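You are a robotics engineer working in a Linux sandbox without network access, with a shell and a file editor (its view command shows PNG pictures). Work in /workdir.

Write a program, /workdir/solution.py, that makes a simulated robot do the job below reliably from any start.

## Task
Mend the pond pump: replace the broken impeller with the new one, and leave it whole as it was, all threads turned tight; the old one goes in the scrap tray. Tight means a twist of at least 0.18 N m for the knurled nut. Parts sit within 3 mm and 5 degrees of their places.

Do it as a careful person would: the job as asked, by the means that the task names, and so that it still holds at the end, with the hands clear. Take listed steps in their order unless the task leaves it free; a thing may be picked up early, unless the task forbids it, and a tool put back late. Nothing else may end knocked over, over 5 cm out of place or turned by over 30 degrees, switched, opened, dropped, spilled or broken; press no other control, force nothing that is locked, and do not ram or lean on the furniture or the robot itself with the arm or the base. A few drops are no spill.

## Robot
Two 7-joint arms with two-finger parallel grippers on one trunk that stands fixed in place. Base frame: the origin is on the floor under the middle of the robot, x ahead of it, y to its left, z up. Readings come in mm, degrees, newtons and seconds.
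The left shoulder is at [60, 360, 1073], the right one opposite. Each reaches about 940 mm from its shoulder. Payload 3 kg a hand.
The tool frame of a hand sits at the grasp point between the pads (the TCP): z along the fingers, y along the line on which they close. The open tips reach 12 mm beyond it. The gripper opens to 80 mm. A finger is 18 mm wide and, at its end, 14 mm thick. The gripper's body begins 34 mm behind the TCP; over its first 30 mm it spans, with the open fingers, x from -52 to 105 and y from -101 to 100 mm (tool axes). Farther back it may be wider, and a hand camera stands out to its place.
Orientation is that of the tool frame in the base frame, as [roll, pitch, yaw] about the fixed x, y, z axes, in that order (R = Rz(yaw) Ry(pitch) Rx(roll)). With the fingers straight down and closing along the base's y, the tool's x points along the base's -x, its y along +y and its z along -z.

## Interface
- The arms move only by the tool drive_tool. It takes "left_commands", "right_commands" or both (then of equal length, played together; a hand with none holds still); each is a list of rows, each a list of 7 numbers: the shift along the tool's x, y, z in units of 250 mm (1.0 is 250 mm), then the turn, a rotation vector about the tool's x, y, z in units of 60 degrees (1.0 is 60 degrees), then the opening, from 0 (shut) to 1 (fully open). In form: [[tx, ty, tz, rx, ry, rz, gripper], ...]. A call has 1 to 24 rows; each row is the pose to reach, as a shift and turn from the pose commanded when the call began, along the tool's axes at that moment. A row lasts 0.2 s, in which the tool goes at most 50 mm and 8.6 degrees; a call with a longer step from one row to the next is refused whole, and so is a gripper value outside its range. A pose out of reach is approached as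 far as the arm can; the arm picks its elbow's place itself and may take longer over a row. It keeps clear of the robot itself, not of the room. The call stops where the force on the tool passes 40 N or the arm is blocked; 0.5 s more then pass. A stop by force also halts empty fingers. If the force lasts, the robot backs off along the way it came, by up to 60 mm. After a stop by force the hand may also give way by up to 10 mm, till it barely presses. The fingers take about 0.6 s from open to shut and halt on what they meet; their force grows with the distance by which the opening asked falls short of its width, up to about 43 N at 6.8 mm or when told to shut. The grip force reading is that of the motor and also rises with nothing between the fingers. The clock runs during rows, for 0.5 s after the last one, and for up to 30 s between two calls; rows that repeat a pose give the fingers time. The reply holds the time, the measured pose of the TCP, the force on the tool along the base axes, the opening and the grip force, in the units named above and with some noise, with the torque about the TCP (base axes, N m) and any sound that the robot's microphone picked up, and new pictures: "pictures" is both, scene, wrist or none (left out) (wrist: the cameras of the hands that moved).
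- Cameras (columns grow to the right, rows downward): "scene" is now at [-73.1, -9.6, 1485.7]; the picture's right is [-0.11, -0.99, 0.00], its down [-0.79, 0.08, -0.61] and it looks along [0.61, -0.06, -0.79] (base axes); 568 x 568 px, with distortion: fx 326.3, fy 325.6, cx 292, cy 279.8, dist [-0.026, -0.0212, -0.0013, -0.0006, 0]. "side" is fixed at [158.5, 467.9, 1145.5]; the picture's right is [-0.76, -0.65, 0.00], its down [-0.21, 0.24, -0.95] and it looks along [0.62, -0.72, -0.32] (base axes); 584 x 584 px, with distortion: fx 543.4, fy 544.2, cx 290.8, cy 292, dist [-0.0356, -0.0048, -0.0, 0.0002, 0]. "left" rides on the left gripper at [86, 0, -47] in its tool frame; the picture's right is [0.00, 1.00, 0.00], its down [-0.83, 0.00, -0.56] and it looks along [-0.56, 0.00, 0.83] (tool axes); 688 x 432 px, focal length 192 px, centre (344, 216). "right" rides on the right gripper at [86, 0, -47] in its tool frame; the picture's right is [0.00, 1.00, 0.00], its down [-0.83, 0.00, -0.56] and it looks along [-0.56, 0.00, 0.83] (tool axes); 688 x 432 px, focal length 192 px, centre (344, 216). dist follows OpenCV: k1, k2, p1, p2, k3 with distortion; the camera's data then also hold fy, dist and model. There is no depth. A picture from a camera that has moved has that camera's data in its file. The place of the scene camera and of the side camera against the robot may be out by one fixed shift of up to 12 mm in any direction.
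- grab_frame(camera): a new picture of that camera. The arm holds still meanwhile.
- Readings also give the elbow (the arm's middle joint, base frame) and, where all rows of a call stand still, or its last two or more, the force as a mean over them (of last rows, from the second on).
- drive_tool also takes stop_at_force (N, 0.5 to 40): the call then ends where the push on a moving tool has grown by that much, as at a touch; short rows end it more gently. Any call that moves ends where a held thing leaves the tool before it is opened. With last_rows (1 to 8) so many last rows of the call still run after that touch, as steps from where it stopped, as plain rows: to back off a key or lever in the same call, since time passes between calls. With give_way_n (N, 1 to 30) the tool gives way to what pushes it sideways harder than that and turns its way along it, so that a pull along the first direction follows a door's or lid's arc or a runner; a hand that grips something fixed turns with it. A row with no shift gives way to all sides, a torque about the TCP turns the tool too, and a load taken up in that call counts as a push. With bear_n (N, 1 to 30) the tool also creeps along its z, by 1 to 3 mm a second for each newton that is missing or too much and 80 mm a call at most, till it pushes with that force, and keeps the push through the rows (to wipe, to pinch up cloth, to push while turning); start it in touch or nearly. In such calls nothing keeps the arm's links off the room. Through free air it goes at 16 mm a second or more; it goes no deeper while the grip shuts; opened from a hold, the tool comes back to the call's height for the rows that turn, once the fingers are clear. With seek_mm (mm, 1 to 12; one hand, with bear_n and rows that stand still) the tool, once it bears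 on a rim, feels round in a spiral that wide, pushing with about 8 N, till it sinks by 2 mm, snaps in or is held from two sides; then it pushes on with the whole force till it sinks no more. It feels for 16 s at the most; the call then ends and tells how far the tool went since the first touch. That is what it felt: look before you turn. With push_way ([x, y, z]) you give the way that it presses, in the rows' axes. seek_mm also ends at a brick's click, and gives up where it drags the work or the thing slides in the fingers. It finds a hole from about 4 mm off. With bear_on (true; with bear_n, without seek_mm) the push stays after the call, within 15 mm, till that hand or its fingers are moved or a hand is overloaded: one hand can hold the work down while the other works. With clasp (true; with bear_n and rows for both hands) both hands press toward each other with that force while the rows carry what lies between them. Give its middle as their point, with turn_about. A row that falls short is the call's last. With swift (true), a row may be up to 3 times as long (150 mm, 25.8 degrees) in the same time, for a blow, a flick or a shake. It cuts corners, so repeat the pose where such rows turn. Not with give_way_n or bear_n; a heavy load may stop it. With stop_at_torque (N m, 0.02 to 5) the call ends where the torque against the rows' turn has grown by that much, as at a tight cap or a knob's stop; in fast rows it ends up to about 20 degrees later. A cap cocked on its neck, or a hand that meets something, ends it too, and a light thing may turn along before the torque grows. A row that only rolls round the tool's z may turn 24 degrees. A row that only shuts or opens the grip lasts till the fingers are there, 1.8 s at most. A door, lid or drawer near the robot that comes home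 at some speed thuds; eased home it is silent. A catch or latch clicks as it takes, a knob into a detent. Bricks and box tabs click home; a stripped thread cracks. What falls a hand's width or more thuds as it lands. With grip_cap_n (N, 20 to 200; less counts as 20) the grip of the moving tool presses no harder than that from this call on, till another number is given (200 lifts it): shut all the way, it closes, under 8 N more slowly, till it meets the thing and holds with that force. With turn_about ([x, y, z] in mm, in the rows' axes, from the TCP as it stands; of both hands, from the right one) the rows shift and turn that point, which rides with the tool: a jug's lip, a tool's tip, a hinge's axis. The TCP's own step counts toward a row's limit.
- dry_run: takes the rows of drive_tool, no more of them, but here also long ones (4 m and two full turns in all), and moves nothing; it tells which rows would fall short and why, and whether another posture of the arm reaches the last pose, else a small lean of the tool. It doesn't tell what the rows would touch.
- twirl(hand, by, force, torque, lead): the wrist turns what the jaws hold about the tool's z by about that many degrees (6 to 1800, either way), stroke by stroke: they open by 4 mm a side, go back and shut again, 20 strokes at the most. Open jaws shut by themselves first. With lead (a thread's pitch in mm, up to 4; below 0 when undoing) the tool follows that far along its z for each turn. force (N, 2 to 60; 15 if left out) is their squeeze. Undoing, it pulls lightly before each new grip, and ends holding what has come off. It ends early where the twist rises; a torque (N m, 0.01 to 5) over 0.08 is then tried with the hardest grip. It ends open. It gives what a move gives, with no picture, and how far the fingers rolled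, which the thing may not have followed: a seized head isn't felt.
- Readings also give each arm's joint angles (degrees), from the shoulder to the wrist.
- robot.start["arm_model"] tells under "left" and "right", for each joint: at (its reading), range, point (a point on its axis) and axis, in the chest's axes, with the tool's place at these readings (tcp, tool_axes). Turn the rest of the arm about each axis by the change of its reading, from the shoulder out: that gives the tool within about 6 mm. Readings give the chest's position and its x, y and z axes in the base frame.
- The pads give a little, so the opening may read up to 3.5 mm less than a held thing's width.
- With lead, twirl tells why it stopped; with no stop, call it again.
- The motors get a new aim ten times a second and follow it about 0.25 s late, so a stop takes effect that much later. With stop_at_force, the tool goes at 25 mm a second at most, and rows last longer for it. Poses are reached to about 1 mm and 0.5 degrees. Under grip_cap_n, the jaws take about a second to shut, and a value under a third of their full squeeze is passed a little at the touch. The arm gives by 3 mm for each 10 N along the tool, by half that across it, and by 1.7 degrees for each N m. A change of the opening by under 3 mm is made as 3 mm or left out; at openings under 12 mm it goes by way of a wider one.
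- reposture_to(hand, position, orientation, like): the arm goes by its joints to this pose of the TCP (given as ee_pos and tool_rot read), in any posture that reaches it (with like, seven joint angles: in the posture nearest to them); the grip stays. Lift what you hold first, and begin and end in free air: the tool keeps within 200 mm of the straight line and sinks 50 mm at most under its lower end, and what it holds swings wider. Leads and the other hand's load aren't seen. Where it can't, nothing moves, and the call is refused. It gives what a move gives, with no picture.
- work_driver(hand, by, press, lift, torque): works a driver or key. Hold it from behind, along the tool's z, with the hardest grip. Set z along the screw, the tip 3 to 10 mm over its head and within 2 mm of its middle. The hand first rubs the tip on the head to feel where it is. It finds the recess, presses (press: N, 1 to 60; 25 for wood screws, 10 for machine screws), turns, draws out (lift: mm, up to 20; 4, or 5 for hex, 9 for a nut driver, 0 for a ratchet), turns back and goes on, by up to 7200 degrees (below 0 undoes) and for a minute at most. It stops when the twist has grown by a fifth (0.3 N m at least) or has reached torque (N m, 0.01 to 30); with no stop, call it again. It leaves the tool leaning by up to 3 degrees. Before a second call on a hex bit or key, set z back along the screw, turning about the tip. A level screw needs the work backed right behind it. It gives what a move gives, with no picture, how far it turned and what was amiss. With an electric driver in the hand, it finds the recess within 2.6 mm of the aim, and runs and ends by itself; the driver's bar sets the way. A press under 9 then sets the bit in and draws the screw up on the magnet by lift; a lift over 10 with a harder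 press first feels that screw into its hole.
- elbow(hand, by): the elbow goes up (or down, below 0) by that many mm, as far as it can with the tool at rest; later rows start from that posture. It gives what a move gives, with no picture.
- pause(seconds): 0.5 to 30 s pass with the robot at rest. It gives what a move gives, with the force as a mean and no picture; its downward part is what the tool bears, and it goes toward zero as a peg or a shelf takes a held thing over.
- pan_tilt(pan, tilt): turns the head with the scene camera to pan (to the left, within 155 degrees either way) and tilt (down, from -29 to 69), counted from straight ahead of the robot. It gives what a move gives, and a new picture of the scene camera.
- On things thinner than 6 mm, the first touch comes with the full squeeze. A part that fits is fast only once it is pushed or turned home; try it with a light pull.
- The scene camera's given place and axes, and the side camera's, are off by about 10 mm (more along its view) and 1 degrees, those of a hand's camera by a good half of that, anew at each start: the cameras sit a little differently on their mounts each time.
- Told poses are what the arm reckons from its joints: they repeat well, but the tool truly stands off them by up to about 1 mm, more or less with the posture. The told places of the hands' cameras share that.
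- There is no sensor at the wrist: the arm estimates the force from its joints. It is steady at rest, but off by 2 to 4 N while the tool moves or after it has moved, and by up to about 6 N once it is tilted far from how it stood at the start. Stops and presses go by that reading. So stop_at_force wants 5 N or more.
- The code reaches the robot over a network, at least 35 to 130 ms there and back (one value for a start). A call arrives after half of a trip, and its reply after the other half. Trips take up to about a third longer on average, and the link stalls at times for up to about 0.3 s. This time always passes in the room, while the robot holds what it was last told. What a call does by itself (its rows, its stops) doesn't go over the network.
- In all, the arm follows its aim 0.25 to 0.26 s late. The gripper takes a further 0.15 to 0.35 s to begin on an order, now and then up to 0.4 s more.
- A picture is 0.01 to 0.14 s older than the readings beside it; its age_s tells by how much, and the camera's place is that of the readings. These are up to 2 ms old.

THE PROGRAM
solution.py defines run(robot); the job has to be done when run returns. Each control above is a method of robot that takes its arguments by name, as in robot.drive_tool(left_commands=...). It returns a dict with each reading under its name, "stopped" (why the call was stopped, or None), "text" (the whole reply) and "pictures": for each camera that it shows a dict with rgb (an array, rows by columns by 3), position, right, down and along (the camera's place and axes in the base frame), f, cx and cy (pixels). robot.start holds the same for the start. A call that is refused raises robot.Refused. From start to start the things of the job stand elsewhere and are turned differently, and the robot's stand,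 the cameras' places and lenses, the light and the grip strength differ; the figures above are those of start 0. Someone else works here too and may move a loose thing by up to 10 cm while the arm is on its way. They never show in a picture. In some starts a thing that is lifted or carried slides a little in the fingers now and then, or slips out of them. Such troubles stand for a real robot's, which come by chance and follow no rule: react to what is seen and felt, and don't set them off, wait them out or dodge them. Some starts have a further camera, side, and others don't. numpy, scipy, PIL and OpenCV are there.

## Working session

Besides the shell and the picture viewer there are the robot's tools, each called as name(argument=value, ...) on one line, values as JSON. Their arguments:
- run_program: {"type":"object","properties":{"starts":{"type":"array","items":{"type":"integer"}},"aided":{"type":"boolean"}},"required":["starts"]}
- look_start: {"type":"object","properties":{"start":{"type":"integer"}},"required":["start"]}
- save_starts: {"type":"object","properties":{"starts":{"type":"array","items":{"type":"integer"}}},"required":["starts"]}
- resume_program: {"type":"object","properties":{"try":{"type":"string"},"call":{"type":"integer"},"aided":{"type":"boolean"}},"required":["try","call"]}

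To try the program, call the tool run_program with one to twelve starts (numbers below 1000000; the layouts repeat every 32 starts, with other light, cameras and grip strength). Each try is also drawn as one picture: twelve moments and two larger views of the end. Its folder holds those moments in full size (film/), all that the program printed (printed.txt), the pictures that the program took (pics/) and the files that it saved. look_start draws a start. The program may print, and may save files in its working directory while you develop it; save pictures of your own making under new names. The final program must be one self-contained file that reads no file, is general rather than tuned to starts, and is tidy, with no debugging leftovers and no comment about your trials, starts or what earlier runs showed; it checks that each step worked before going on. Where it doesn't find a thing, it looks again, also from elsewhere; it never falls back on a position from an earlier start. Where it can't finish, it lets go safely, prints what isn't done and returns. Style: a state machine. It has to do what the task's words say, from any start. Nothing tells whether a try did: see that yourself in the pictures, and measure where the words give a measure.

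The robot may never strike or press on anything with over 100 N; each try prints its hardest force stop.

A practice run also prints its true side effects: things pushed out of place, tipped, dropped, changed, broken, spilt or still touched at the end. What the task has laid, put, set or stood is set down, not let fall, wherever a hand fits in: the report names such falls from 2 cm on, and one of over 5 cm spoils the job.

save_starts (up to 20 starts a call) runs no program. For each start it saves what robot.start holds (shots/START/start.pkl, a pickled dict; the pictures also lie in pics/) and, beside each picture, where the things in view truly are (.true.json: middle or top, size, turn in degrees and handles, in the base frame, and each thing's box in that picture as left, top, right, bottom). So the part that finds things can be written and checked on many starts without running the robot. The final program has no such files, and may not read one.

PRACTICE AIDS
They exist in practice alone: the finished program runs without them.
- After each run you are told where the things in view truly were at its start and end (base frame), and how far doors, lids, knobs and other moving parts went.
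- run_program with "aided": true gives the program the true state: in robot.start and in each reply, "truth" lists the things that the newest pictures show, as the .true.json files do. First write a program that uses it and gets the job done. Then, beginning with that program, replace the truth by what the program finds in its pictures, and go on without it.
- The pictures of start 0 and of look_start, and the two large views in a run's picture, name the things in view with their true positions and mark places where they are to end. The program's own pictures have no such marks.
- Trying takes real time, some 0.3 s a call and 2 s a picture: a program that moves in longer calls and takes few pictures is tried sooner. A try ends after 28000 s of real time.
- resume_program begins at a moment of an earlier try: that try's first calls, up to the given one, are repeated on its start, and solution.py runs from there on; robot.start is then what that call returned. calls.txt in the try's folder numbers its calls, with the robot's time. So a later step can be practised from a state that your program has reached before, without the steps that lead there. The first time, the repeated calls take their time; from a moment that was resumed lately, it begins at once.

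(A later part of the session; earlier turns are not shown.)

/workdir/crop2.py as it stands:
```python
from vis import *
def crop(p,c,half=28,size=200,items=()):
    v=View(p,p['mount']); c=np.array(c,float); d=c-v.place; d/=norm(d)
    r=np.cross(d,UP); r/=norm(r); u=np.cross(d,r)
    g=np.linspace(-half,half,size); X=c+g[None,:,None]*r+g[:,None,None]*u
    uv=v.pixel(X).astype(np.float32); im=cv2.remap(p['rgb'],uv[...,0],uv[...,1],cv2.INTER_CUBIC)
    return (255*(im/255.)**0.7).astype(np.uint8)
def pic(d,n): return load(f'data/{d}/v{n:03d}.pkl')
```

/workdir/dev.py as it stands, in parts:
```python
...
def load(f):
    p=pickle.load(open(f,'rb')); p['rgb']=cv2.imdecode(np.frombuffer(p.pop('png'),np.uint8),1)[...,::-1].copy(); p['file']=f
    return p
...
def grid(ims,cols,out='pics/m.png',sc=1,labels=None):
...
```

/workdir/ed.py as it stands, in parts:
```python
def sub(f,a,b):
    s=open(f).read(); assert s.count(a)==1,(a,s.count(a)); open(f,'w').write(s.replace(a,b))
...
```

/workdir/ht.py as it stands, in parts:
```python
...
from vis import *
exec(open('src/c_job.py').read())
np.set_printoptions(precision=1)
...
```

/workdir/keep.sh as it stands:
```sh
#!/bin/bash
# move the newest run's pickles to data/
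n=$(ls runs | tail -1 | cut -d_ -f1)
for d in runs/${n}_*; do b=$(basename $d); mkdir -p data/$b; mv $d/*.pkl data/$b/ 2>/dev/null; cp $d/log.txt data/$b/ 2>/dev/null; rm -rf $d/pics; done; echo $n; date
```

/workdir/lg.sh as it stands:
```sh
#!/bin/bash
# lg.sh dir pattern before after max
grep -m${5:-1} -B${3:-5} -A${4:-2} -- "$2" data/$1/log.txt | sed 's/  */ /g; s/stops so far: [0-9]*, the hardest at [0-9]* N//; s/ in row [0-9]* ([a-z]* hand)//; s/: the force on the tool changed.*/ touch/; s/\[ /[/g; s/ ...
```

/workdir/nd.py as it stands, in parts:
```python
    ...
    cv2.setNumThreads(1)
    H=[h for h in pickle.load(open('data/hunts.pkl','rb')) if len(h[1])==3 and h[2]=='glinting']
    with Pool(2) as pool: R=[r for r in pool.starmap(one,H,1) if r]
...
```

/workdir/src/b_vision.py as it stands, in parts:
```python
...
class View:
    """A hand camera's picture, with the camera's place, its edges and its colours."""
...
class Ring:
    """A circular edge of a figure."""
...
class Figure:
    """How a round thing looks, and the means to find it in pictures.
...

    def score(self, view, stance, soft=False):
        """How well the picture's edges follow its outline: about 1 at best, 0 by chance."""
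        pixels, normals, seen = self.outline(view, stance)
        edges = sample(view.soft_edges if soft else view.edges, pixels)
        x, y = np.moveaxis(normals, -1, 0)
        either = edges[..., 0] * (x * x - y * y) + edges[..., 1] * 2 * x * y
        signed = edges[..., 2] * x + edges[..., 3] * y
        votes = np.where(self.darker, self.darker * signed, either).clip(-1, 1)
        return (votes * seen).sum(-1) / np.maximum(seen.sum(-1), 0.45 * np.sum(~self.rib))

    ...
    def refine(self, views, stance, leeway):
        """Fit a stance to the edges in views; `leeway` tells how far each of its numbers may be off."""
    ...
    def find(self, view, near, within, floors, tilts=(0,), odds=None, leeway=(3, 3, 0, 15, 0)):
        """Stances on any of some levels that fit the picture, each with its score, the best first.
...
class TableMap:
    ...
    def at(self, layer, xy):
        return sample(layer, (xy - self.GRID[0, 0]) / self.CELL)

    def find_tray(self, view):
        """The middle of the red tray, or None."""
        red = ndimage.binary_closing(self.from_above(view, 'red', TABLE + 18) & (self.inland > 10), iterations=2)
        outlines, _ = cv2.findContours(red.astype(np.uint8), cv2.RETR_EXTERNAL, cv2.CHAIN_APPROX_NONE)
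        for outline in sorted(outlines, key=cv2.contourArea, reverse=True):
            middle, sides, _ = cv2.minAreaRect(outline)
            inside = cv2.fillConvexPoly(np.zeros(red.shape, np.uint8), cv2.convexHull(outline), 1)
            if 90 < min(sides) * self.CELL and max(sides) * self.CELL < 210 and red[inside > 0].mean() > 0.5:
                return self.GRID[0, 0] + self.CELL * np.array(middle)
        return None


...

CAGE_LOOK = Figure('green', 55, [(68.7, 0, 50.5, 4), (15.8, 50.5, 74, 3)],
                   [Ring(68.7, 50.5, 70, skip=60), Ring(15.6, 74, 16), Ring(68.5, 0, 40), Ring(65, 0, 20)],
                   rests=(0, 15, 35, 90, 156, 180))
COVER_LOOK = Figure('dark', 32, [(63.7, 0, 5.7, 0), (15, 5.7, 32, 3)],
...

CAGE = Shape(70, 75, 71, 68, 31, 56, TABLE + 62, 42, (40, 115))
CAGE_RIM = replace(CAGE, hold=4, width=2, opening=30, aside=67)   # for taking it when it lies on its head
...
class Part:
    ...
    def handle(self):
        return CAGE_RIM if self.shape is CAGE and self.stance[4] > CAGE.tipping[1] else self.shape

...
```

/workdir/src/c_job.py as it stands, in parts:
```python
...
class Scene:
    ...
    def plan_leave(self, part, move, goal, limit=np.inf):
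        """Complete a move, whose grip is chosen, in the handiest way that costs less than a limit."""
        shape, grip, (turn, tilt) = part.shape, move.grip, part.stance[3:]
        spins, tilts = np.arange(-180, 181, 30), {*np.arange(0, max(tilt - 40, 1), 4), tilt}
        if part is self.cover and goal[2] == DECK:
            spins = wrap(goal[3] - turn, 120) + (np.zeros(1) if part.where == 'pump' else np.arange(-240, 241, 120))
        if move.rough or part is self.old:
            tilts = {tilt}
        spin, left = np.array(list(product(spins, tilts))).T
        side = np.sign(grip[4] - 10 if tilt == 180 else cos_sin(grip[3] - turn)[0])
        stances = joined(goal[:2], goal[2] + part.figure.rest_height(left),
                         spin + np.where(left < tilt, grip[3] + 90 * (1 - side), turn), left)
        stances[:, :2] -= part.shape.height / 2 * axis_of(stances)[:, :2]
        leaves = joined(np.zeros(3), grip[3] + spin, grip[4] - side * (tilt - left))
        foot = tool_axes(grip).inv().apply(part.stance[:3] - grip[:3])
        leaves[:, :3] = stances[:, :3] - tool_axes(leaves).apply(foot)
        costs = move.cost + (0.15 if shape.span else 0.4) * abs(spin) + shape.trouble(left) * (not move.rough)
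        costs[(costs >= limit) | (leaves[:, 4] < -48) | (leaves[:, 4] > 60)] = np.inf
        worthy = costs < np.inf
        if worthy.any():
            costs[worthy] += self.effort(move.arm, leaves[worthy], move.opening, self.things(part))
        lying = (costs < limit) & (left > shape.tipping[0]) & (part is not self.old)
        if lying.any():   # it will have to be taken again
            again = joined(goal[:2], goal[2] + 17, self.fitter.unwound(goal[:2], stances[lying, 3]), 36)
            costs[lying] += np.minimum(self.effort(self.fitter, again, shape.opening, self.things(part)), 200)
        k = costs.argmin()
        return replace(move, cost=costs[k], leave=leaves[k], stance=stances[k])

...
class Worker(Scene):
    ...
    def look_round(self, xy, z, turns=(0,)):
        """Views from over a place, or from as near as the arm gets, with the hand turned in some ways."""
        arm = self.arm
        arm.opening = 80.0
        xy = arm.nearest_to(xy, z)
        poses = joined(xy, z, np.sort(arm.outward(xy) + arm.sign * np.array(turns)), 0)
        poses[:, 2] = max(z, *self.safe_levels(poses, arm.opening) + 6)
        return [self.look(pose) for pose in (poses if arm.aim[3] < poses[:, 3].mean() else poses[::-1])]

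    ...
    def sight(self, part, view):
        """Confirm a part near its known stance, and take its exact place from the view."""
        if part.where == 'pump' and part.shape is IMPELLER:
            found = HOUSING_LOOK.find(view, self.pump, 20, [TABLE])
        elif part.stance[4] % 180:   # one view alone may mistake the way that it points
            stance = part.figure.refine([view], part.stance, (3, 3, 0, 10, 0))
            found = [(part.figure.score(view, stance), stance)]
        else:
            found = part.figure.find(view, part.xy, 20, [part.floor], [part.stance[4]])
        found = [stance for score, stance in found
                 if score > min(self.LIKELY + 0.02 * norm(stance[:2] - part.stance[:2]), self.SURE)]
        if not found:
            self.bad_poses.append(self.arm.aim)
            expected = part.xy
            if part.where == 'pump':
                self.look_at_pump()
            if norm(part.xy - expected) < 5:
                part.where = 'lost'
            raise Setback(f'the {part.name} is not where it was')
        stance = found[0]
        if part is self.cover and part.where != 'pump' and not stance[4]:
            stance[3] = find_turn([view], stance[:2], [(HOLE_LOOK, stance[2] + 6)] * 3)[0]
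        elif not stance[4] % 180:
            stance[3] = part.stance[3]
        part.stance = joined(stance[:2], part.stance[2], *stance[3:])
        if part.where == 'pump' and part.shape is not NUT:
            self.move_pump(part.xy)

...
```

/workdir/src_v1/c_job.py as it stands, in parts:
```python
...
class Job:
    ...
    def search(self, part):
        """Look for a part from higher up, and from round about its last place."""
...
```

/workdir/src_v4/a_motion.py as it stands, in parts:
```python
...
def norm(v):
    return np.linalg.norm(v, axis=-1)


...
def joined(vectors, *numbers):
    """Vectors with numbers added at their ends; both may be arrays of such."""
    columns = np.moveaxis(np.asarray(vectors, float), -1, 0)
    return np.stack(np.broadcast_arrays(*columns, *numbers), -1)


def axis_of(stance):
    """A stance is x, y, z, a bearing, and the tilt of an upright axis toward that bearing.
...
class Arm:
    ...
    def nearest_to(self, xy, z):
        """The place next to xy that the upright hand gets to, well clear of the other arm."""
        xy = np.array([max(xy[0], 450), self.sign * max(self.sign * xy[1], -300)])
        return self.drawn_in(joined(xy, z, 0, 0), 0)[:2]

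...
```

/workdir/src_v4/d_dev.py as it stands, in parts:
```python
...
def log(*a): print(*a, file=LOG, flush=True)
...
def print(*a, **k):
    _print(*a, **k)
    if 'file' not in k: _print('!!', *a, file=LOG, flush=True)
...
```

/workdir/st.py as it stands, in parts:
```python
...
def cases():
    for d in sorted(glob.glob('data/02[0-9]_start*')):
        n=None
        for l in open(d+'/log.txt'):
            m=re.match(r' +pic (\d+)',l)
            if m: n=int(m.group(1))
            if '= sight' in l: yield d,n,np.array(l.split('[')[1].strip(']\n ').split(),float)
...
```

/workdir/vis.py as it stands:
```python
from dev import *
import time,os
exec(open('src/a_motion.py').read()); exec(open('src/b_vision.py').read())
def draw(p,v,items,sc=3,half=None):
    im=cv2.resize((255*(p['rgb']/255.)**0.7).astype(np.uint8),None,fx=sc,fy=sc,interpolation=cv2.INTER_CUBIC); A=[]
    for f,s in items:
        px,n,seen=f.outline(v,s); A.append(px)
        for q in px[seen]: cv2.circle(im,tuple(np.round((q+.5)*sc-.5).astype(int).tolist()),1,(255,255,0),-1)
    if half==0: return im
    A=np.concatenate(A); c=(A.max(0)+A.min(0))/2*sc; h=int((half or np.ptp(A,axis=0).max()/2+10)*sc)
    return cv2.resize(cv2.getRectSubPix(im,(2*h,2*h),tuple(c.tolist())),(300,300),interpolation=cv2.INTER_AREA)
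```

View /workdir/pics/m.png

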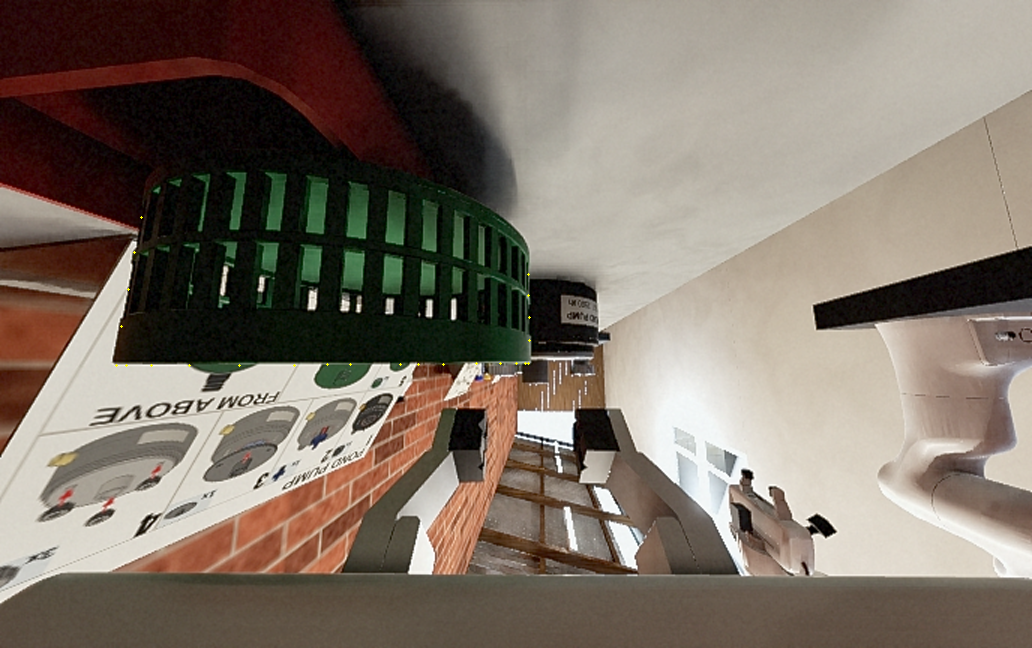

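```bash
cd /workdir && python3 - <<'E'
from ed import *
f='src/b_vision.py'
sub(f,'''    def score(self, view, stance, soft=False):
        """How well the picture's edges follow its outline: about 1 at best, 0 by chance."""
''','''    def score(self, view, stance, soft=False, share=0.45):
        """How well the picture's edges follow at least a share of its outline: 1 at best, 0 by chance."""
''')
sub(f,"np.maximum(seen.sum(-1), 0.45 * np.sum(~self.rib))","np.maximum(seen.sum(-1), share * np.sum(~self.rib))")
f='src/c_job.py'
sub(f,"""        elif part.stance[4] % 180:   # one view alone may mistake the way that it points
            stance = part.figure.refine([view], part.stance, (3, 3, 0, 10, 0))
            found = [(part.figure.score(view, stance), stance)]
        else:
            found = part.figure.find(view, part.xy, 20, [part.floor], [part.stance[4]])
""","""        elif part.stance[4]:   # one view alone may mistake the way that it points
            stance = part.figure.refine([view], part.stance, (3, 3, 0, 10, 0))
            found = [(part.figure.score(view, stance, share=0.15), stance)]
        else:
            found = part.figure.find(view, part.xy, 20, [part.floor])
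""")
E
python3 mkres.py 024_start131 21 CAGE_ON DONE "j.arm.take_stock(); j.TRIES=3"; ls -la /tmp/h_all.txt
```

```text
-rw-r--r-- 1 agent agent 0 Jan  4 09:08 /tmp/h_all.txt
```

resume_program(try="024_start131", call=37, aided=true)

```text
start 131: the program ran to its end; ended at 474 s after 61 calls; force stops 2, the hardest at 40 N; side effects: none; picture: runs/026_start131/film.png
truly, at the start (base frame, mm): pump housing middle [772.0, -51.0, 783.0], turned -60.0 degrees; new impeller middle [845.0, 107.0, 774.0], turned -157.0 degrees; pump cover middle [756.0, -52.0, 826.0], turned -60.0 degrees; knurled nut middle [781.0, -8.0, 824.0], turned -60.0 degrees; knurled nut middle [705.0, -52.0, 824.0], turned -60.0 degrees; strainer cage middle [756.0, -52.0, 840.0], turned -60.0 degrees; scrap tray top [807.0, -290.0, 744.0], turned -100.0 degrees; scrap tray middle [807.0, -290.0, 755.0], turned -100.0 degrees
truly, at the end (base frame, mm): pump housing middle [772.0, -51.0, 783.0], turned -60.0 degrees; new impeller middle [845.0, 107.0, 774.0], turned -157.0 degrees; pump cover middle [756.0, -52.0, 826.0], turned -60.0 degrees; knurled nut middle [781.0, -96.0, 824.0], turned -60.0 degrees; knurled nut middle [781.0, -8.0, 824.0], turned -60.0 degrees; knurled nut middle [705.0, -52.0, 824.0], turned -60.0 degrees; strainer cage middle [729.0, -689.0, 750.0], turned -49.0 degrees; scrap tray top [808.0, -291.0, 744.0], turned -100.0 degrees
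Trying to press the cage on: the right hand did not get through.
Trying to press the cage on: the right hand did not get through.
Trying to press the cage on: the strainer cage is not to be found.
Not done: press the cage on
```

```bash
cd /workdir && ./keep.sh; W=250 ./lg.sh 026_start131 "= plan_move" 0 75 | grep -v '= find'
```

```text
026
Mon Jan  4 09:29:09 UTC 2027
 = plan_move strainer cage cost 750 grip [720.7 -247.7 817.5 75 -48.] leave [705.5 -483.9 806.6 75 60.] stance [771.2 -497.6 805.3 255 72.]
6 190s r tidy_up.set_aside.pick.reach_round.look.travel [712.3 -279.6 848.3 74.9 -48.] F [1 2.1 -1.2] T 0.23 g 30.2 elbow [306 -475 1255.1] cpu 76.7
 pic 6 
 = sight strainer cage table [785.7 -262.3 821.5 0 180.]
 = plan_move strainer cage cost 746 grip [720.9 -245 817.5 75 -48.] leave [705.5 -483.9 806.6 75 60.] stance [771.2 -497.6 805.3 255 72.]
7 193s r tidy_up.set_aside.pick.reach_round [714.4 -267.7 838.6 74.9 -48.] F [0.4 1.8 -0.1] T 0.13 g 30.2 elbow [311.9 -471.9 1247.1]
8 195s r tidy_up.set_aside.pick.reach_round.creep [720.2 -245.4 817.9 74.9 -48.] F [1.4 1.9 -0.5] T 0.16 g 30.2 elbow [327.1 -465.1 1229.1]
9 196s r tidy_up.set_aside.pick.shut_on.jaws [720.2 -245.2 818.1 75.1 -47.9] F [1.6 2.1 -0.5] T 0.16 g 3.4 elbow [327.2 -465 1229.9]
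10 201s r tidy_up.set_aside.put.bring_over.travel [704.7 -483.4 825.6 75.5 60.2] F [-1.2 1.3 0.] T 0.08 g 3.4
11 202s r tidy_up.set_aside.put.bring_over.travel.creep [704.6 -483.4 818.6 75.6 60.2] F [-2.6 1 0.2] T 0.25 g 3.4
12 203s r tidy_up.set_aside.put.bring_over.travel [704.7 -483.4 818.8 75.6 60.2] F [-2.1 1.1 0.3] T 0.2 g 3.4
13 205s r tidy_up.set_aside.put.feel_down.rise [705.6 -483 807.7 74.6 60.3] F [-2.1 1 1.9] T 0.3 g 3.4 stopped touch
14 206s r tidy_up.set_aside.put.let_go.jaws [704.6 -483.2 807.5 75.6 60.] F [-2.3 1.2 0.7] T 0.3 g 30.2
15 208s r tidy_up.set_aside.put.let_go [712 -456.6 822.4 75.7 60.] F [-1.3 0.7 1.8] T 0.16 g 30.2
16 212s r tidy_up.set_aside.examine.scan.look_round.look.travel [758.1 -548 951.1 149.9 -0.2] F [-0.8 1.2 0.5] T 0.11 g 79.7 elbow [302.1 -462.2 1267.1]
 pic 7 strainer cage [729, -689, 750] y-49 t76
17 214s r tidy_up.set_aside.examine.scan.look_round.look.travel [758.4 -548.4 951.6 29.9 0.1] F [-1 1.5 0.7] T 0.03 g 79.7 elbow [310.9 -423.8 1272.1]
 pic 8 
18 217s r tidy_up.set_aside.examine.scan.look_round.look.travel [758.2 -548.1 951.5 -90 0.] F [-0.5 1.4 -0.3] T -0.04 g 79.7
 pic 9 
 = hunt green 0.19[767.8 -570.1 797.9 251.7 51.5] 0.09[758 -631.7 780.1 116.8 29.5]
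 = examine strainer cage False lost [771.2 -497.6 805.3 255 72.]
19 221s r tidy_up.set_aside.locate.scan.look_round.look.travel [757.5 -548.3 890.2 -65.1 0.1] F [0.1 1 0.5] T 0.02 g 79.7 cpu 2.5
 pic 10 
20 223s r tidy_up.set_aside.locate.scan.look_round.look.travel [757.9 -548 890.4 34.8 0.4] F [0.1 0.5 0.5] T -0.14 g 79.7 elbow [324.2 -435 1250.]
 pic 11 
 = hunt green 0.34[682.5 -641.3 865 69.5 128.2] 0.30[730.7 -697.6 821.1 59.6 95.6] 0.28[685.9 -592.7 785.7 262.9 36.4]
21 242s r tidy_up.set_aside.locate.examine.scan.look_round.look.travel [697.8 -601.2 985.3 144.3 -0.4] F [-0.2 0.8 0.1] T 0.09 g 79.7 elbow [253.9 -475.1 1308.8] cpu 15.9
 pic 12 
22 244s r tidy_up.set_aside.locate.examine.scan.look_round.look.travel [697.9 -600.6 985.2 24.5 0.2] F [0.1 1.6 1.1] T 0.01 g 79.7 elbow [264.9 -442 1313.9]
 pic 13 
23 247s r tidy_up.set_aside.locate.examine.scan.look_round.look.travel [697.7 -601.1 984.7 -95.8 -0.1] F [0 1.9 0.4] T -0.1 g 79.7 elbow [276.9 -409.9 1310.9]
 pic 14 
 = hunt green 0.51[717.1 -708.8 807.3 79.6 89.7] 0.45[726.2 -676.2 827.9 79.8 114.7] 0.21[663.6 -668.4 850.8 73.8 105.]
 = examine strainer cage False lost [771.2 -497.6 805.3 255 72.]
24 256s r tidy_up.set_aside.locate.examine.scan.look_round.look.travel [758.7 -650 955.5 -97.5 -0.1] F [-0.1 0.4 -1.3] T -0.01 g 79.7 elbow [332.9 -443.8 1232.] cpu 6.8
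 pic 15 
25 257s r tidy_up.set_aside.locate.examine.scan.look_round.look.travel [759.4 -647.6 956.4 -7.7 0.4] F [-1.3 2.5 1.3] T -0.21 g 79.7  stopped: the force on the tool passed its limit at 40 N (the readings are from after the stop); the commande elbow [
 pic 16 
!! Trying to press the cage on: the right hand did not get through.
26 260s r tidy_up.locate.scan.look_round.look.travel [757.2 -547.7 890.2 34.9 -0.1] F [0.1 1 0.2] T 0.1 g 79.7  elbow [318.9 -447.1 1251.]
 pic 17 
27 262s r tidy_up.locate.scan.look_round.look.travel [757.3 -548.2 889.5 -64.8 0.4] F [0 1.2 0.8] T -0.07 g 79.7  elbow [331 -409 1248.9]
 pic 18 
 = hunt green 0.32[680 -640.6 865.5 69.6 128.4] 0.30[697.3 -583.4 795.3 261.6 36.4] 0.26[711.7 -699.1 815 74.7 97.9]
28 279s r tidy_up.locate.examine.scan.look_round.look.travel [695 -600.7 985.3 -95.8 0.2] F [-1.1 1.3 0.] T 0.04 g 79.7  elbow [277.3 -406.2 1312.9] cpu 14.9
 pic 19 
29 282s r tidy_up.locate.examine.scan.look_round.look.travel [695.1 -600.1 985 24.3 0.3] F [-0.9 0.9 -0.4] T -0.12 g 79.7  elbow [265.2 -436 1314.9]
 pic 20 
30 284s r tidy_up.locate.examine.scan.look_round.look.travel [694.5 -600.3 985.8 144.2 -0.3] F [-0.2 -0.1 1.3] T 0.1 g 79.7  elbow [254 -467 1313.1]
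 pic 21 
 = hunt green 0.47[726.5 -675.9 829.4 79.8 114.4] 0.44[699.9 -705.5 809.4 79.6 89.9] 0.17[734 -639 757.7 101.8 12.8]
 = examine strainer cage False lost [771.2 -497.6 805.3 255 72.]
31 293s r tidy_up.locate.scan.look_round.look.travel [757.9 -547.8 980.2 34.7 -0.2] F [-0.9 0.6 0.8] T -0.01 g 79.7  elbow [303.2 -429.9 1279.] cpu 6.2
 pic 22 
32 295s r tidy_up.locate.scan.look_round.look.travel [758 -548 979.8 -65 0.3] F [-0.5 1.2 0.1] T -0.05 g 79.7  elbow [311.9 -401.1 1277.1]
 pic 23 
 = hunt green 0.33[695.3 -700.9 813.3 76.4 92.9] 0.30[712.2 -705.3 809.1 80.9 90.6] 0.26[731.5 -708.1 807.6 81.9 91.7]
33 306s r tidy_up.locate.examine.scan.look_round.look.travel [707.8 -647.5 947.1 -99 0.] F [0.4 0.8 1.] T -0.03 g 79.7  elbow [307.2 -421.9 1278.] cpu 8.6
 pic 24 
34 308s r tidy_up.locate.examine.scan.look_round.look.travel [710.4 -638.3 948.1 -17.9 -0.4] F [-0.1 1.4 2.1] T 0.09 g 79.7  stopped: the force on the tool passed its limit at 40 N (the readings are from after the stop); the commande elbow [294 -442.
```

View /workdir/runs/026_start131/film.png

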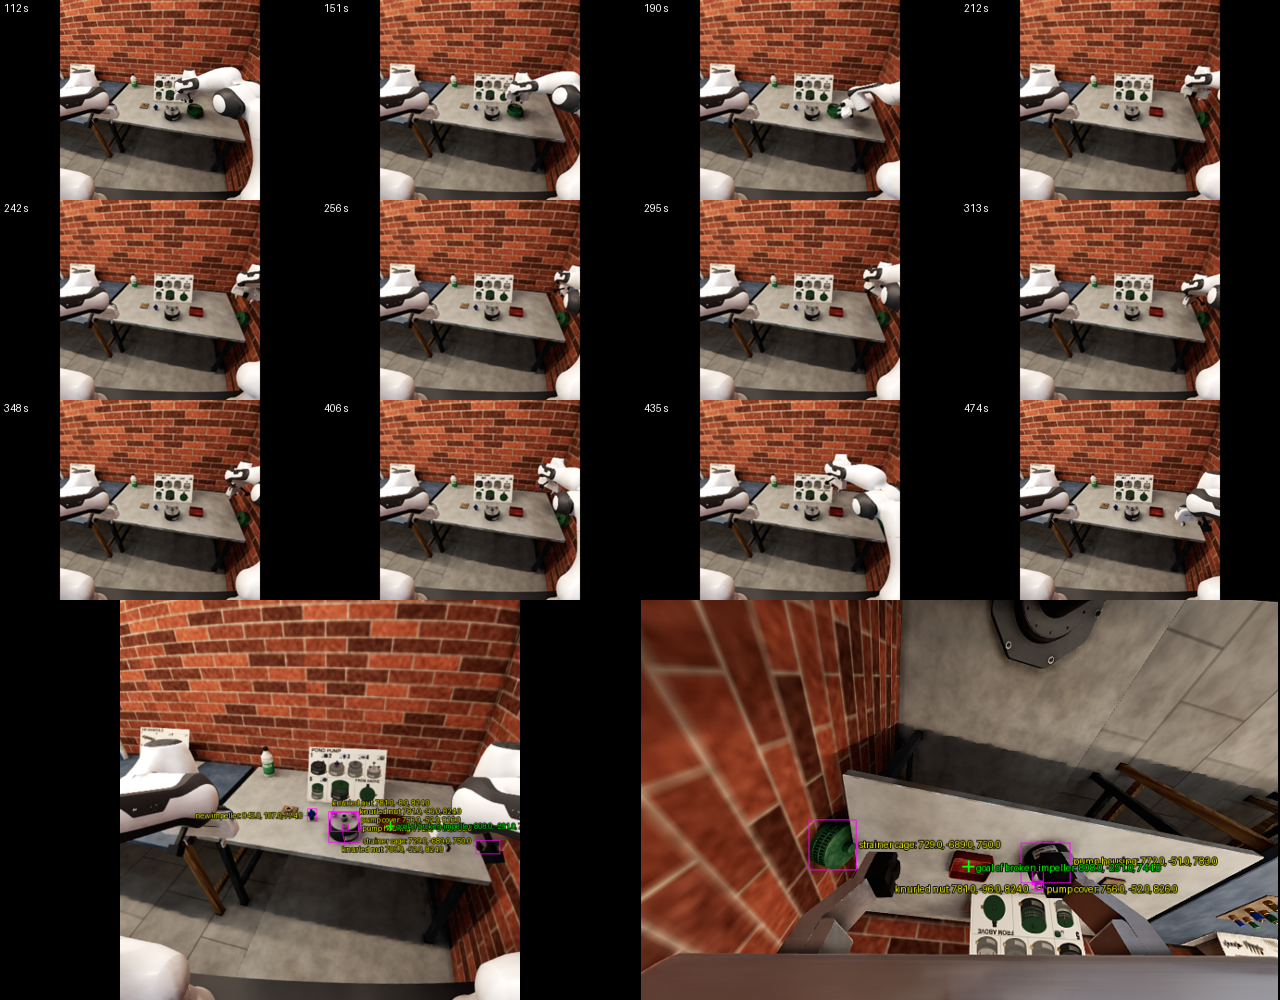

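```bash
cd /workdir && python3 - <<'E'
from ed import *
f='src/b_vision.py'
sub(f,"""    def find_tray(self, view):
""","""    def ashore(self, xy):
        \"\"\"The place next to xy that is away from the table's edges, where walls may be.\"\"\"
        places = self.GRID[self.inland > 50]
        return xy if self.at(self.inland, xy) > 50 else places[norm(places - xy).argmin()]

    def find_tray(self, view):
""")
sub(f,"TABLE + 62, 42, (40, 115))","TABLE + 62, 42, (55, 115))")
f='src/c_job.py'
sub(f,"""        xy = arm.nearest_to(xy, z)
""","""        xy = arm.nearest_to(self.table.ashore(xy) if self.table else xy, z)
""")
sub(f,"""            tilts = {tilt}
""","""            tilts = {tilt}
        if part.handle.aside:   # from any other tilt it would tumble away
            tilts = {*range(0, shape.tipping[0], 3), CAGE_ASKEW}
""")
f='src/b_vision.py'
sub(f,"""CAGE_LOOK = Figure(""","""CAGE_ASKEW = 156   # its tilt when it lies on its knob and the edge of its top
CAGE_LOOK = Figure(""")
sub(f,"rests=(0, 15, 35, 90, 156, 180)","rests=(0, 15, 35, 90, CAGE_ASKEW, 180)")
E
python3 mkres.py 024_start131 21 CAGE_ON DONE "j.arm.take_stock(); j.TRIES=3"; ls -la /tmp/h_all.txt
```

```text
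-rw-r--r-- 1 agent agent 0 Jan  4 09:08 /tmp/h_all.txt
```

resume_program(try="024_start131", call=37, aided=true)

```text
start 131: the program ran to its end; ended at 421 s after 46 calls; force stops 0; side effects: none; picture: runs/027_start131/film.png
truly, at the start (base frame, mm): pump housing middle [772.0, -51.0, 783.0], turned -60.0 degrees; new impeller middle [845.0, 107.0, 774.0], turned -157.0 degrees; pump cover middle [756.0, -52.0, 826.0], turned -60.0 degrees; knurled nut middle [781.0, -8.0, 824.0], turned -60.0 degrees; knurled nut middle [705.0, -52.0, 824.0], turned -60.0 degrees; strainer cage middle [756.0, -52.0, 840.0], turned -60.0 degrees; scrap tray top [807.0, -290.0, 744.0], turned -100.0 degrees; scrap tray middle [807.0, -290.0, 755.0], turned -100.0 degrees
truly, at the end (base frame, mm): pump housing middle [772.0, -51.0, 783.0], turned -60.0 degrees; new impeller middle [845.0, 107.0, 774.0], turned -157.0 degrees; pump cover middle [756.0, -52.0, 826.0], turned -60.0 degrees; knurled nut middle [781.0, -96.0, 824.0], turned -60.0 degrees; knurled nut middle [781.0, -8.0, 824.0], turned -60.0 degrees; knurled nut middle [705.0, -52.0, 824.0], turned -60.0 degrees; strainer cage middle [762.0, -532.0, 780.0], turned 72.0 degrees; scrap tray top [808.0, -291.0, 744.0], turned -100.0 degrees
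Trying to press the cage on: the fingers missed the strainer cage.
Trying to press the cage on: the fingers missed the strainer cage.
Trying to press the cage on: the fingers missed the strainer cage.
Not done: press the cage on
```

```bash
cd /workdir && ./keep.sh; W=200 ./lg.sh 027_start131 "= plan_move" 0 50 | grep -v '= find\|^ pic [0-9]* $'
```

```text
027
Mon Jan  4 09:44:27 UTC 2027
 = plan_move strainer cage cost 1283 grip [727.5 -298.5 817.3 -60 -12.] leave [710.8 -577.3 810.4 -60 12.] stance [769.6 -545.2 814.1 120 156.]
6 188s r tidy_up.set_aside.pick.reach_round.look.travel [722.9 -290.6 862.1 -59.8 -11.6] F [-0.8 1.6 0.4] T 0.0 g 30.2 cpu 76.4
 = sight strainer cage table [784.9 -264.8 821.3 0 180.]
 = plan_move strainer cage cost 1283 grip [726.9 -298.3 817.3 -60 -12.] leave [710.8 -577.3 810.4 -60 12.] stance [769.6 -545.2 814.1 120 156.]
7 191s r tidy_up.set_aside.pick.reach_round [723.8 -292.7 848.7 -59.8 -11.6] F [0.3 1.2 -0.4] T 0.09 g 30.2
8 193s r tidy_up.set_aside.pick.reach_round.creep [726.6 -298.3 817.5 -59.8 -11.6] F [-1 1.4 1.] T 0.09 g 30.2
9 194s r tidy_up.set_aside.pick.shut_on.jaws [726.6 -298.3 817.6 -59.9 -12.] F [-1 1.1 0.6] T 0.09 g 4.3
10 198s r tidy_up.set_aside.put.bring_over.travel [710.2 -577.4 823.2 -60 11.9] F [0 1.1 -0.8] T 0.1 g 4.3 elbow [343.1 -422 1223.9]
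11 200s r tidy_up.set_aside.put.feel_down.rise [710.4 -577.4 811 -59.7 12.] F [1 1.7 -0.1] T -0.04 g 4.3 stopped touch
12 202s r tidy_up.set_aside.put.let_go.jaws [710.3 -577.6 810.9 -59.8 12.3] F [0.5 1.2 0.] T -0.02 g 30.2 elbow [346 -424 1216.9]
13 203s r tidy_up.set_aside.put.let_go [713.2 -582.9 842 -59.8 12.2] F [-0.6 0.8 -0.4] T 0.0 g 30.2 elbow [340 -424.9 1228.]
14 205s r tidy_up.set_aside.examine.scan.look_round.look.travel [758.4 -525.7 906.7 -88.2 0.1] F [-0.3 0.6 0.2] T 0.01 g 79.9
 pic 7 strainer cage [761, -531, 780] y72 t156
15 207s r tidy_up.set_aside.examine.scan.look_round.look.travel [758.9 -526.3 907.5 31.7 0.4] F [-0.9 1.2 -0.2] T -0.21 g 79.9 elbow [321 -416 1261.]
16 210s r tidy_up.set_aside.examine.scan.look_round.look.travel [758.9 -525.9 907.9 151.6 -0.2] F [0.4 1.2 -0.2] T 0.09 g 79.9 elbow [310 -461.9 1257.]
 = hunt green 0.88[758.1 -527.1 767.7 300.5 23.6] 0.87[758.1 -527.1 767.6 300.7 23.4] 0.87[768.4 -544.7 814.3 120.3 156.3]
 = examine strainer cage True table [758.1 -527.1 767.5 -59.5 23.6]
===== cage_on after call 16
 = plan_move strainer cage cost 21 grip [771.9 -550.5 829.8 120.5 -12.] leave [778 -540 808 120.5 11.6] stance [778 -540 740 300.5 0.]
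17 242s r cage_on.install.set_aside.pick.reach_round.look.travel [776.2 -558.2 873.2 120.5 -11.8] F [0.6 1.1 -0.6] T 0.06 g 55.9 elbow [345 -477 1182.] cpu 53.4
 = sight strainer cage table [756.1 -524.1 767.5 -70 23.6]
 = plan_move strainer cage cost 21 grip [765.4 -549.6 829.8 110 -12.] leave [778 -540 808 110 11.6] stance [778 -540 740 290 0.]
18 244s r cage_on.install.set_aside.pick.reach_round.look.travel [768.8 -558.1 874.1 109.8 -12.] F [-0.1 1.2 -0.1] T -0.02 g 55.9 elbow [335.9 -479.1 1199.9]
 = sight strainer cage table [758.6 -526.5 767.5 -64.8 23.6]
 = plan_move strainer cage cost 20 grip [770.2 -551.1 829.8 115.2 -12.] leave [778 -540 808 115.2 11.6] stance [778 -540 740 295.2 0.]
19 245s r cage_on.install.set_aside.pick.reach_round [772.6 -556.8 860.4 115.3 -12.1] F [-0.7 0 -0.6] T -0.02 g 55.9 elbow [342.8 -478.1 1185.]
20 248s r cage_on.install.set_aside.pick.reach_round.creep [769.5 -550.8 829.2 115.2 -12.1] F [0.5 0.2 0.] T 0.07 g 55.9 elbow [346.1 -478.9 1177.]
21 249s r cage_on.install.set_aside.pick.shut_on.jaws [769.4 -551 829.3 115.2 -12.1] F [0.5 0.2 0.] T 0.07 g 0.0 elbow [346.1 -478.9 1177.]
!! Trying to press the cage on: the fingers missed the strainer cage.
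22 251s r free_hand.jaws [769.5 -551 829.3 115.2 -12.1] F [0.5 0.2 0.1] T 0.07 g 7.9 elbow [346.1 -478.9 1177.]
23 252s r free_hand [772.8 -557.8 863.7 115.2 -12.1] F [0.3 2.2 -0.3] T 0.15 g 7.9 elbow [342 -479 1186.]
24 254s r tidy_up.locate.scan.look_round.look.travel [768 -545.8 889.6 35.3 0.3] F [-0.5 0.9 0.] T -0.09 g 79.9 elbow [333 -421 1241.]
25 257s r tidy_up.locate.scan.look_round.look.travel [767.8 -546.3 889.8 -64.7 0.2] F [-0.3 0.1 0.6] T -0.08 g 79.9
 = hunt green 0.89[758.1 -527.3 767.5 300.8 23.1] 0.85[758.1 -527.2 768 301.3 23.8] 0.84[758.1 -527.3 767.5 300.8 23.1]
26 288s r tidy_up.locate.examine.scan.look_round.look.travel [769.4 -546 908 -89.8 0.2] F [-0.6 1.8 1.4] T 0.01 g 79.9 cpu 55.0
 pic 14 strainer cage [761, -532, 780] y72 t156
27 291s r tidy_up.locate.examine.scan.look_round.look.travel [769.1 -545.6 907.3 30.1 0.5] F [0.1 1.9 0.6] T -0.11 g 79.9 elbow [331 -417.1 1246.]
28 294s r tidy_up.locate.examine.scan.look_round.look.travel [769.4 -546.2 908 150.3 -0.1] F [-0.1 1.3 1.2] T -0.09 g 79.9 elbow [318.9 -462.2 1243.9]
```

```bash
cd /workdir && cat > /tmp/a.py <<'E'
import sys; sys.path.insert(0,'.')
from crop2 import *
import re
def mirror(s): return joined(s[:3]+50.5*axis_of(s),s[3]+180,180-s[4])
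def ring(V,s,r,h,**k):
    f=Figure('green',55,[],[Ring(r,h,40,**k)]); return np.mean([f.score(v,s) for v in V])
cases=[('027_start131',[7,8,9],[768.4,-544.7,814.3,120.3,156.3]),('025_start131',[3,4,5],[785.4,-265,821.5,0,180])]
for d,g,t in pickle.load(open('data/hunts.pkl','rb')):
    if t=='green' and len(g)==3 and '131' not in d:
        L=open(d+'/log.txt').read(); L=L[L.index(f' pic {g[-1]} '):]; m=re.search(r'= examine strainer cage True \w+ \[(.*?)\]',L); cases.append((d[5:],g,np.array(m.group(1).split(),float)))
ims=[]
for d,g,s in cases:
    P=[pic(d,n) for n in g]; V=[View(p,p['mount']) for p in P]; s=np.array(s,float); inv,up=(s,mirror(s)) if s[4]>90 else (mirror(s),s)
    print(d,round(s[4]),'up %.2f inv %.2f'%tuple(np.mean([CAGE_LOOK.score(v,x) for v in V]) for x in (up,inv)),'outer %.2f knob %.2f'%(ring(V,inv,68.6,0),ring(V,up,15.6,74)),'inner',np.array([ring(V,inv,r,0) for r in (64,65,66)]),np.array([ring(V,inv,r,0,darker=1) for r in (64,65,66)]))
    if s[4]>90: ims+=[draw(p,v,[(CAGE_LOOK,s)]) for p,v in zip(P,V)]
grid(ims,3)
E
python3 /tmp/a.py
```

```text
027_start131 156 up 0.76 inv 0.73 outer 0.95 knob 0.02 inner [0.28 0.43 0.5 ] [-0.12  0.06  0.07]
025_start131 180 up 0.70 inv 0.74 outer 0.91 knob -0.01 inner [0.4  0.78 0.7 ] [0.18 0.77 0.38]
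020_start39 0 up 0.84 inv 0.61 outer 0.88 knob 0.46 inner [0.14 0.19 0.23] [-0.25 -0.24 -0.09]
020_start43 0 up 0.84 inv 0.59 outer 0.84 knob 0.46 inner [0.14 0.15 0.25] [-0.07  0.    0.02]
021_start74 0 up 0.85 inv 0.64 outer 0.88 knob 0.35 inner [0.17 0.19 0.26] [-0.27 -0.27 -0.21]
021_start81 0 up 0.87 inv 0.63 outer 0.91 knob 0.38 inner [0.15 0.18 0.2 ] [-0.24 -0.3  -0.21]
021_start81 0 up 0.88 inv 0.65 outer 0.92 knob 0.50 inner [0.13 0.15 0.18] [-0.21 -0.25 -0.2 ]
021_start86 47 up 0.69 inv 0.54 outer 0.64 knob 0.17 inner [0.31 0.34 0.34] [-0.15 -0.14  0.03]
021_start86 0 up 0.83 inv 0.58 outer 0.87 knob 0.43 inner [0.21 0.17 0.21] [-0.28 -0.25 -0.16]
021_start91 42 up 0.81 inv 0.59 outer 0.74 knob 0.22 inner [0.39 0.36 0.31] [-0.21 -0.18 -0.02]
021_start91 0 up 0.86 inv 0.63 outer 0.87 knob 0.52 inner [0.2  0.2  0.23] [-0.32 -0.25 -0.08]
022_start119 0 up 0.85 inv 0.62 outer 0.86 knob 0.44 inner [0.22 0.22 0.22] [-0.16 -0.18 -0.12]
024_start134 13 up 0.85 inv 0.57 outer 0.83 knob 0.44 inner [0.22 0.23 0.3 ] [-0.19 -0.13 -0.04]
024_start134 0 up 0.85 inv 0.60 outer 0.84 knob 0.48 inner [0.22 0.24 0.32] [-0.31 -0.26 -0.09]
024_start143 0 up 0.92 inv 0.65 outer 0.87 knob 0.57 inner [0.2  0.22 0.28] [-0.28 -0.26 -0.18]
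024_start151 0 up 0.91 inv 0.68 outer 0.89 knob 0.52 inner [0.27 0.28 0.3 ] [-0.34 -0.28 -0.13]
```

```bash
cd /workdir && python3 - <<'E'
from ed import *
sub('src/b_vision.py',"Ring(68.5, 0, 40), Ring(65, 0, 20)","Ring(68.5, 0, 54), Ring(65.3, 0, 6)")
E
python3 /tmp/a.py | cut -c1-40; python3 mkres.py 024_start131 21 CAGE_ON DONE "j.arm.take_stock(); j.TRIES=3"; ls -la /tmp/h_all.txt
```

```text
027_start131 156 up 0.76 inv 0.83 outer 
025_start131 180 up 0.70 inv 0.77 outer 
020_start39 0 up 0.84 inv 0.72 outer 0.8
020_start43 0 up 0.84 inv 0.75 outer 0.8
021_start74 0 up 0.85 inv 0.74 outer 0.8
021_start81 0 up 0.87 inv 0.76 outer 0.9
021_start81 0 up 0.88 inv 0.78 outer 0.9
021_start86 47 up 0.69 inv 0.59 outer 0.
021_start86 0 up 0.83 inv 0.70 outer 0.8
021_start91 42 up 0.81 inv 0.68 outer 0.
021_start91 0 up 0.86 inv 0.75 outer 0.8
022_start119 0 up 0.85 inv 0.76 outer 0.
024_start134 13 up 0.85 inv 0.70 outer 0
024_start134 0 up 0.85 inv 0.74 outer 0.
024_start143 0 up 0.92 inv 0.77 outer 0.
024_start151 0 up 0.91 inv 0.77 outer 0.
-rw-r--r-- 1 agent agent 0 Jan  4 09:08 /tmp/h_all.txt
```

resume_program(try="024_start131", call=37, aided=true)

```text
start 131: the program ran to its end; ended at 285 s after 36 calls; force stops 0; side effects: pond cage on the floor; picture: runs/028_start131/film.png
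truly, at the start (base frame, mm): pump housing middle [772.0, -51.0, 783.0], turned -60.0 degrees; new impeller middle [845.0, 107.0, 774.0], turned -157.0 degrees; pump cover middle [756.0, -52.0, 826.0], turned -60.0 degrees; knurled nut middle [781.0, -8.0, 824.0], turned -60.0 degrees; knurled nut middle [705.0, -52.0, 824.0], turned -60.0 degrees; strainer cage middle [756.0, -52.0, 840.0], turned -60.0 degrees; scrap tray top [807.0, -290.0, 744.0], turned -100.0 degrees; scrap tray middle [807.0, -290.0, 755.0], turned -100.0 degrees
truly, at the end (base frame, mm): pump housing middle [772.0, -51.0, 783.0], turned -60.0 degrees; new impeller middle [845.0, 107.0, 774.0], turned -157.0 degrees; pump cover middle [756.0, -52.0, 826.0], turned -60.0 degrees; knurled nut middle [781.0, -96.0, 824.0], turned -60.0 degrees; knurled nut middle [781.0, -8.0, 824.0], turned -60.0 degrees; knurled nut middle [705.0, -52.0, 824.0], turned -60.0 degrees; strainer cage middle [244.0, -390.0, 42.0], turned 146.0 degrees; scrap tray top [808.0, -291.0, 744.0], turned -100.0 degrees; scrap tray middle [808.0, -291.0, 755.0], turned -100.0 degrees
Trying to press the cage on: the right hand did not get through.
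Trying to press the cage on: the place for the strainer cage is not level.
Trying to press the cage on: the right hand did not get through.
Withdrawing: the right hand did not get through.
Not done: press the cage on
```

```bash
cd /workdir && ./keep.sh; W=260 ./lg.sh 028_start131 "===== cage_on" 3 50 | grep -v '= find\|^ pic [0-9]* $' | sed 's/ elbow.*//'
```

```text
028
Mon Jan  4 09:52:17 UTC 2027
 = hunt green 0.98[770.7 -545.4 814.2 120.9 156.] 0.98[770.7 -545.4 814.2 120.9 156.] 0.98[770.7 -545.4 814.2 121 156.]
 = examine strainer cage True table [770.7 -545.4 814.1 120.9 156.]
===== cage_on after call 16
 = plan_move strainer cage cost 338 grip [712.3 -578.4 810.4 -59.1 -48.] leave [711.4 -567.1 795.9 -89.1 57.] stance [778.5 -569.1 793.4 90.9 51.]
17 243s r cage_on.install.set_aside.pick.reach_round.look.travel [758.6 -526.7 907.6 -59.7 -0.] F [-0.2 0.3 -0.3] T 0.07 g 30.2 cpu 56.4
18 245s r cage_on.install.set_aside.pick.reach_round.look.travel [695.2 -550 868 -58.2 -47.7] F [-3.2 0.5 -0.2] T 0.22 g 30.2
19 247s r cage_on.install.set_aside.pick.reach_round.look.travel.creep [695 -549.9 840.7 -58.7 -48.] F [-2.2 2.1 1.1] T 0.11 g 30.2
20 248s r cage_on.install.set_aside.pick.reach_round.look.travel [695.1 -549.8 840.9 -58.7 -48.] F [-2.4 2.3 0.9] T 0.1 g 30.2
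 pic 10 strainer cage [764, -532, 780] y71 t156
 = sight strainer cage table [771.6 -544.7 814.1 122.5 156.]
 = plan_move strainer cage cost 336 grip [714.2 -579.4 810.4 -57.5 -48.] leave [712.2 -568.9 795.9 -87.5 57.] stance [779.3 -569.1 793.4 92.5 51.]
21 250s r cage_on.install.set_aside.pick.reach_round [700.5 -559.9 831.8 -57.3 -48.] F [-1.7 2.1 0.7] T 0.09 g 30.2
22 252s r cage_on.install.set_aside.pick.reach_round.creep [713.7 -579.8 810.6 -57.4 -48.] F [-1.1 2.7 0.] T 0.09 g 30.2
23 253s r cage_on.install.set_aside.pick.shut_on.jaws [713.7 -579.6 811.1 -57.5 -48.1] F [-0.5 2.7 0.7] T 0.01 g 3.6
24 256s r cage_on.install.set_aside.put.bring_over.travel [713.2 -568.9 853.4 -80.3 32.6] F [1 1 -1.] T 0.05 g 3.6 the right wrist leant on something, up to 40 N stops so far: 1 stopped: the arm was blocked; the commanded pose is now the measured one
!! Trying to press the cage on: the right hand did not get through.
 = free_spot strainer cage [778 -540 740 0 0.]
25 261s r free_hand.put.bring_over.travel [779.7 -502.7 850.1 67.8 50.3] F [-1.4 1 0.8] T -0.03 g 3.6 stops so far: 1
26 264s r free_hand.put.bring_over.travel [819.9 -481.8 824.7 122.7 56.9] F [-2.5 2.8 -1.] T 0.18 g 3.6 stops so far: 1
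27 265s r free_hand.put.bring_over.travel.creep [820.7 -481.3 808.1 123.1 57.1] F [-0.6 2.4 3.1] T 0.17 g 3.6 stops so far: 1
28 266s r free_hand.put.bring_over.travel [820.6 -481.2 808.1 123.2 57.1] F [-0.6 2.4 3.2] T 0.18 g 3.6 stops so far: 1
29 268s r free_hand.put.feel_down.rise [820.6 -480.3 807.2 123.9 57.4] F [-2.6 3 3.5] T 0.15 g 3.6 stops so far: 1 stopped touch
30 269s r free_hand.put.feel_down.rise [820.4 -480 807 124.4 57.4] F [-0.8 2.9 4.5] T 0.04 g 3.6 stops so far: 1 stopped touch
!! Trying to press the cage on: the place for the strainer cage is not level.
 = free_spot strainer cage [634 -532 740 0 0.]
31 274s r free_hand.put.bring_over.travel [606.1 -563.4 850.4 -26.3 54.6] F [1.5 1.5 0.5] T 0.13 g 3.6 stops so far: 1
32 276s r free_hand.put.bring_over.travel [609.8 -576.1 850.6 -39.6 54.3] F [0.4 1.3 -0.9] T 0.11 g 3.6 the right wrist leant on something, up to 24 N stops so far: 2 stopped: the arm was blocked (hand on something outside); the commanded pose is now the measu
!! Trying to press the cage on: the right hand did not get through.
33 281s r withdraw.feel_down.rise [611 -575.2 808.5 -38.3 54.3] F [0.7 0.6 0.3] T -0.08 g 3.6 the right wrist leant on something, up to 9 N stops so far: 2 stopped touch
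34 282s r withdraw.let_go.jaws [610 -575.5 808.3 -39.7 54.3] F [-0.2 0.8 -0.1] T -0.14 g 29.5 the right wrist leant on something, up to 8 N stops so far: 2
35 284s r withdraw.let_go [623.4 -578.6 817.3 -39 54.5] F [1 0.1 1.9] T 0.03 g 29.5 right hand out of reach, approached as far as the arm can: row 3 (row 3: the arm is stretched; short by 9.0 mm and 0.0 degrees) the right wrist leant on something, up to 32 N h
36 285s r withdraw.rest.travel [621.4 -578 819.6 -39.1 54.6] F [1.2 0.7 0.1] T 0.11 g 29.5 the right wrist leant on something, up to 19 N stops so far: 4 stopped: the arm was blocked; the commanded pose is now the measured one
!! Withdrawing: the right hand did not get through.
!! Not done: press the cage on
```

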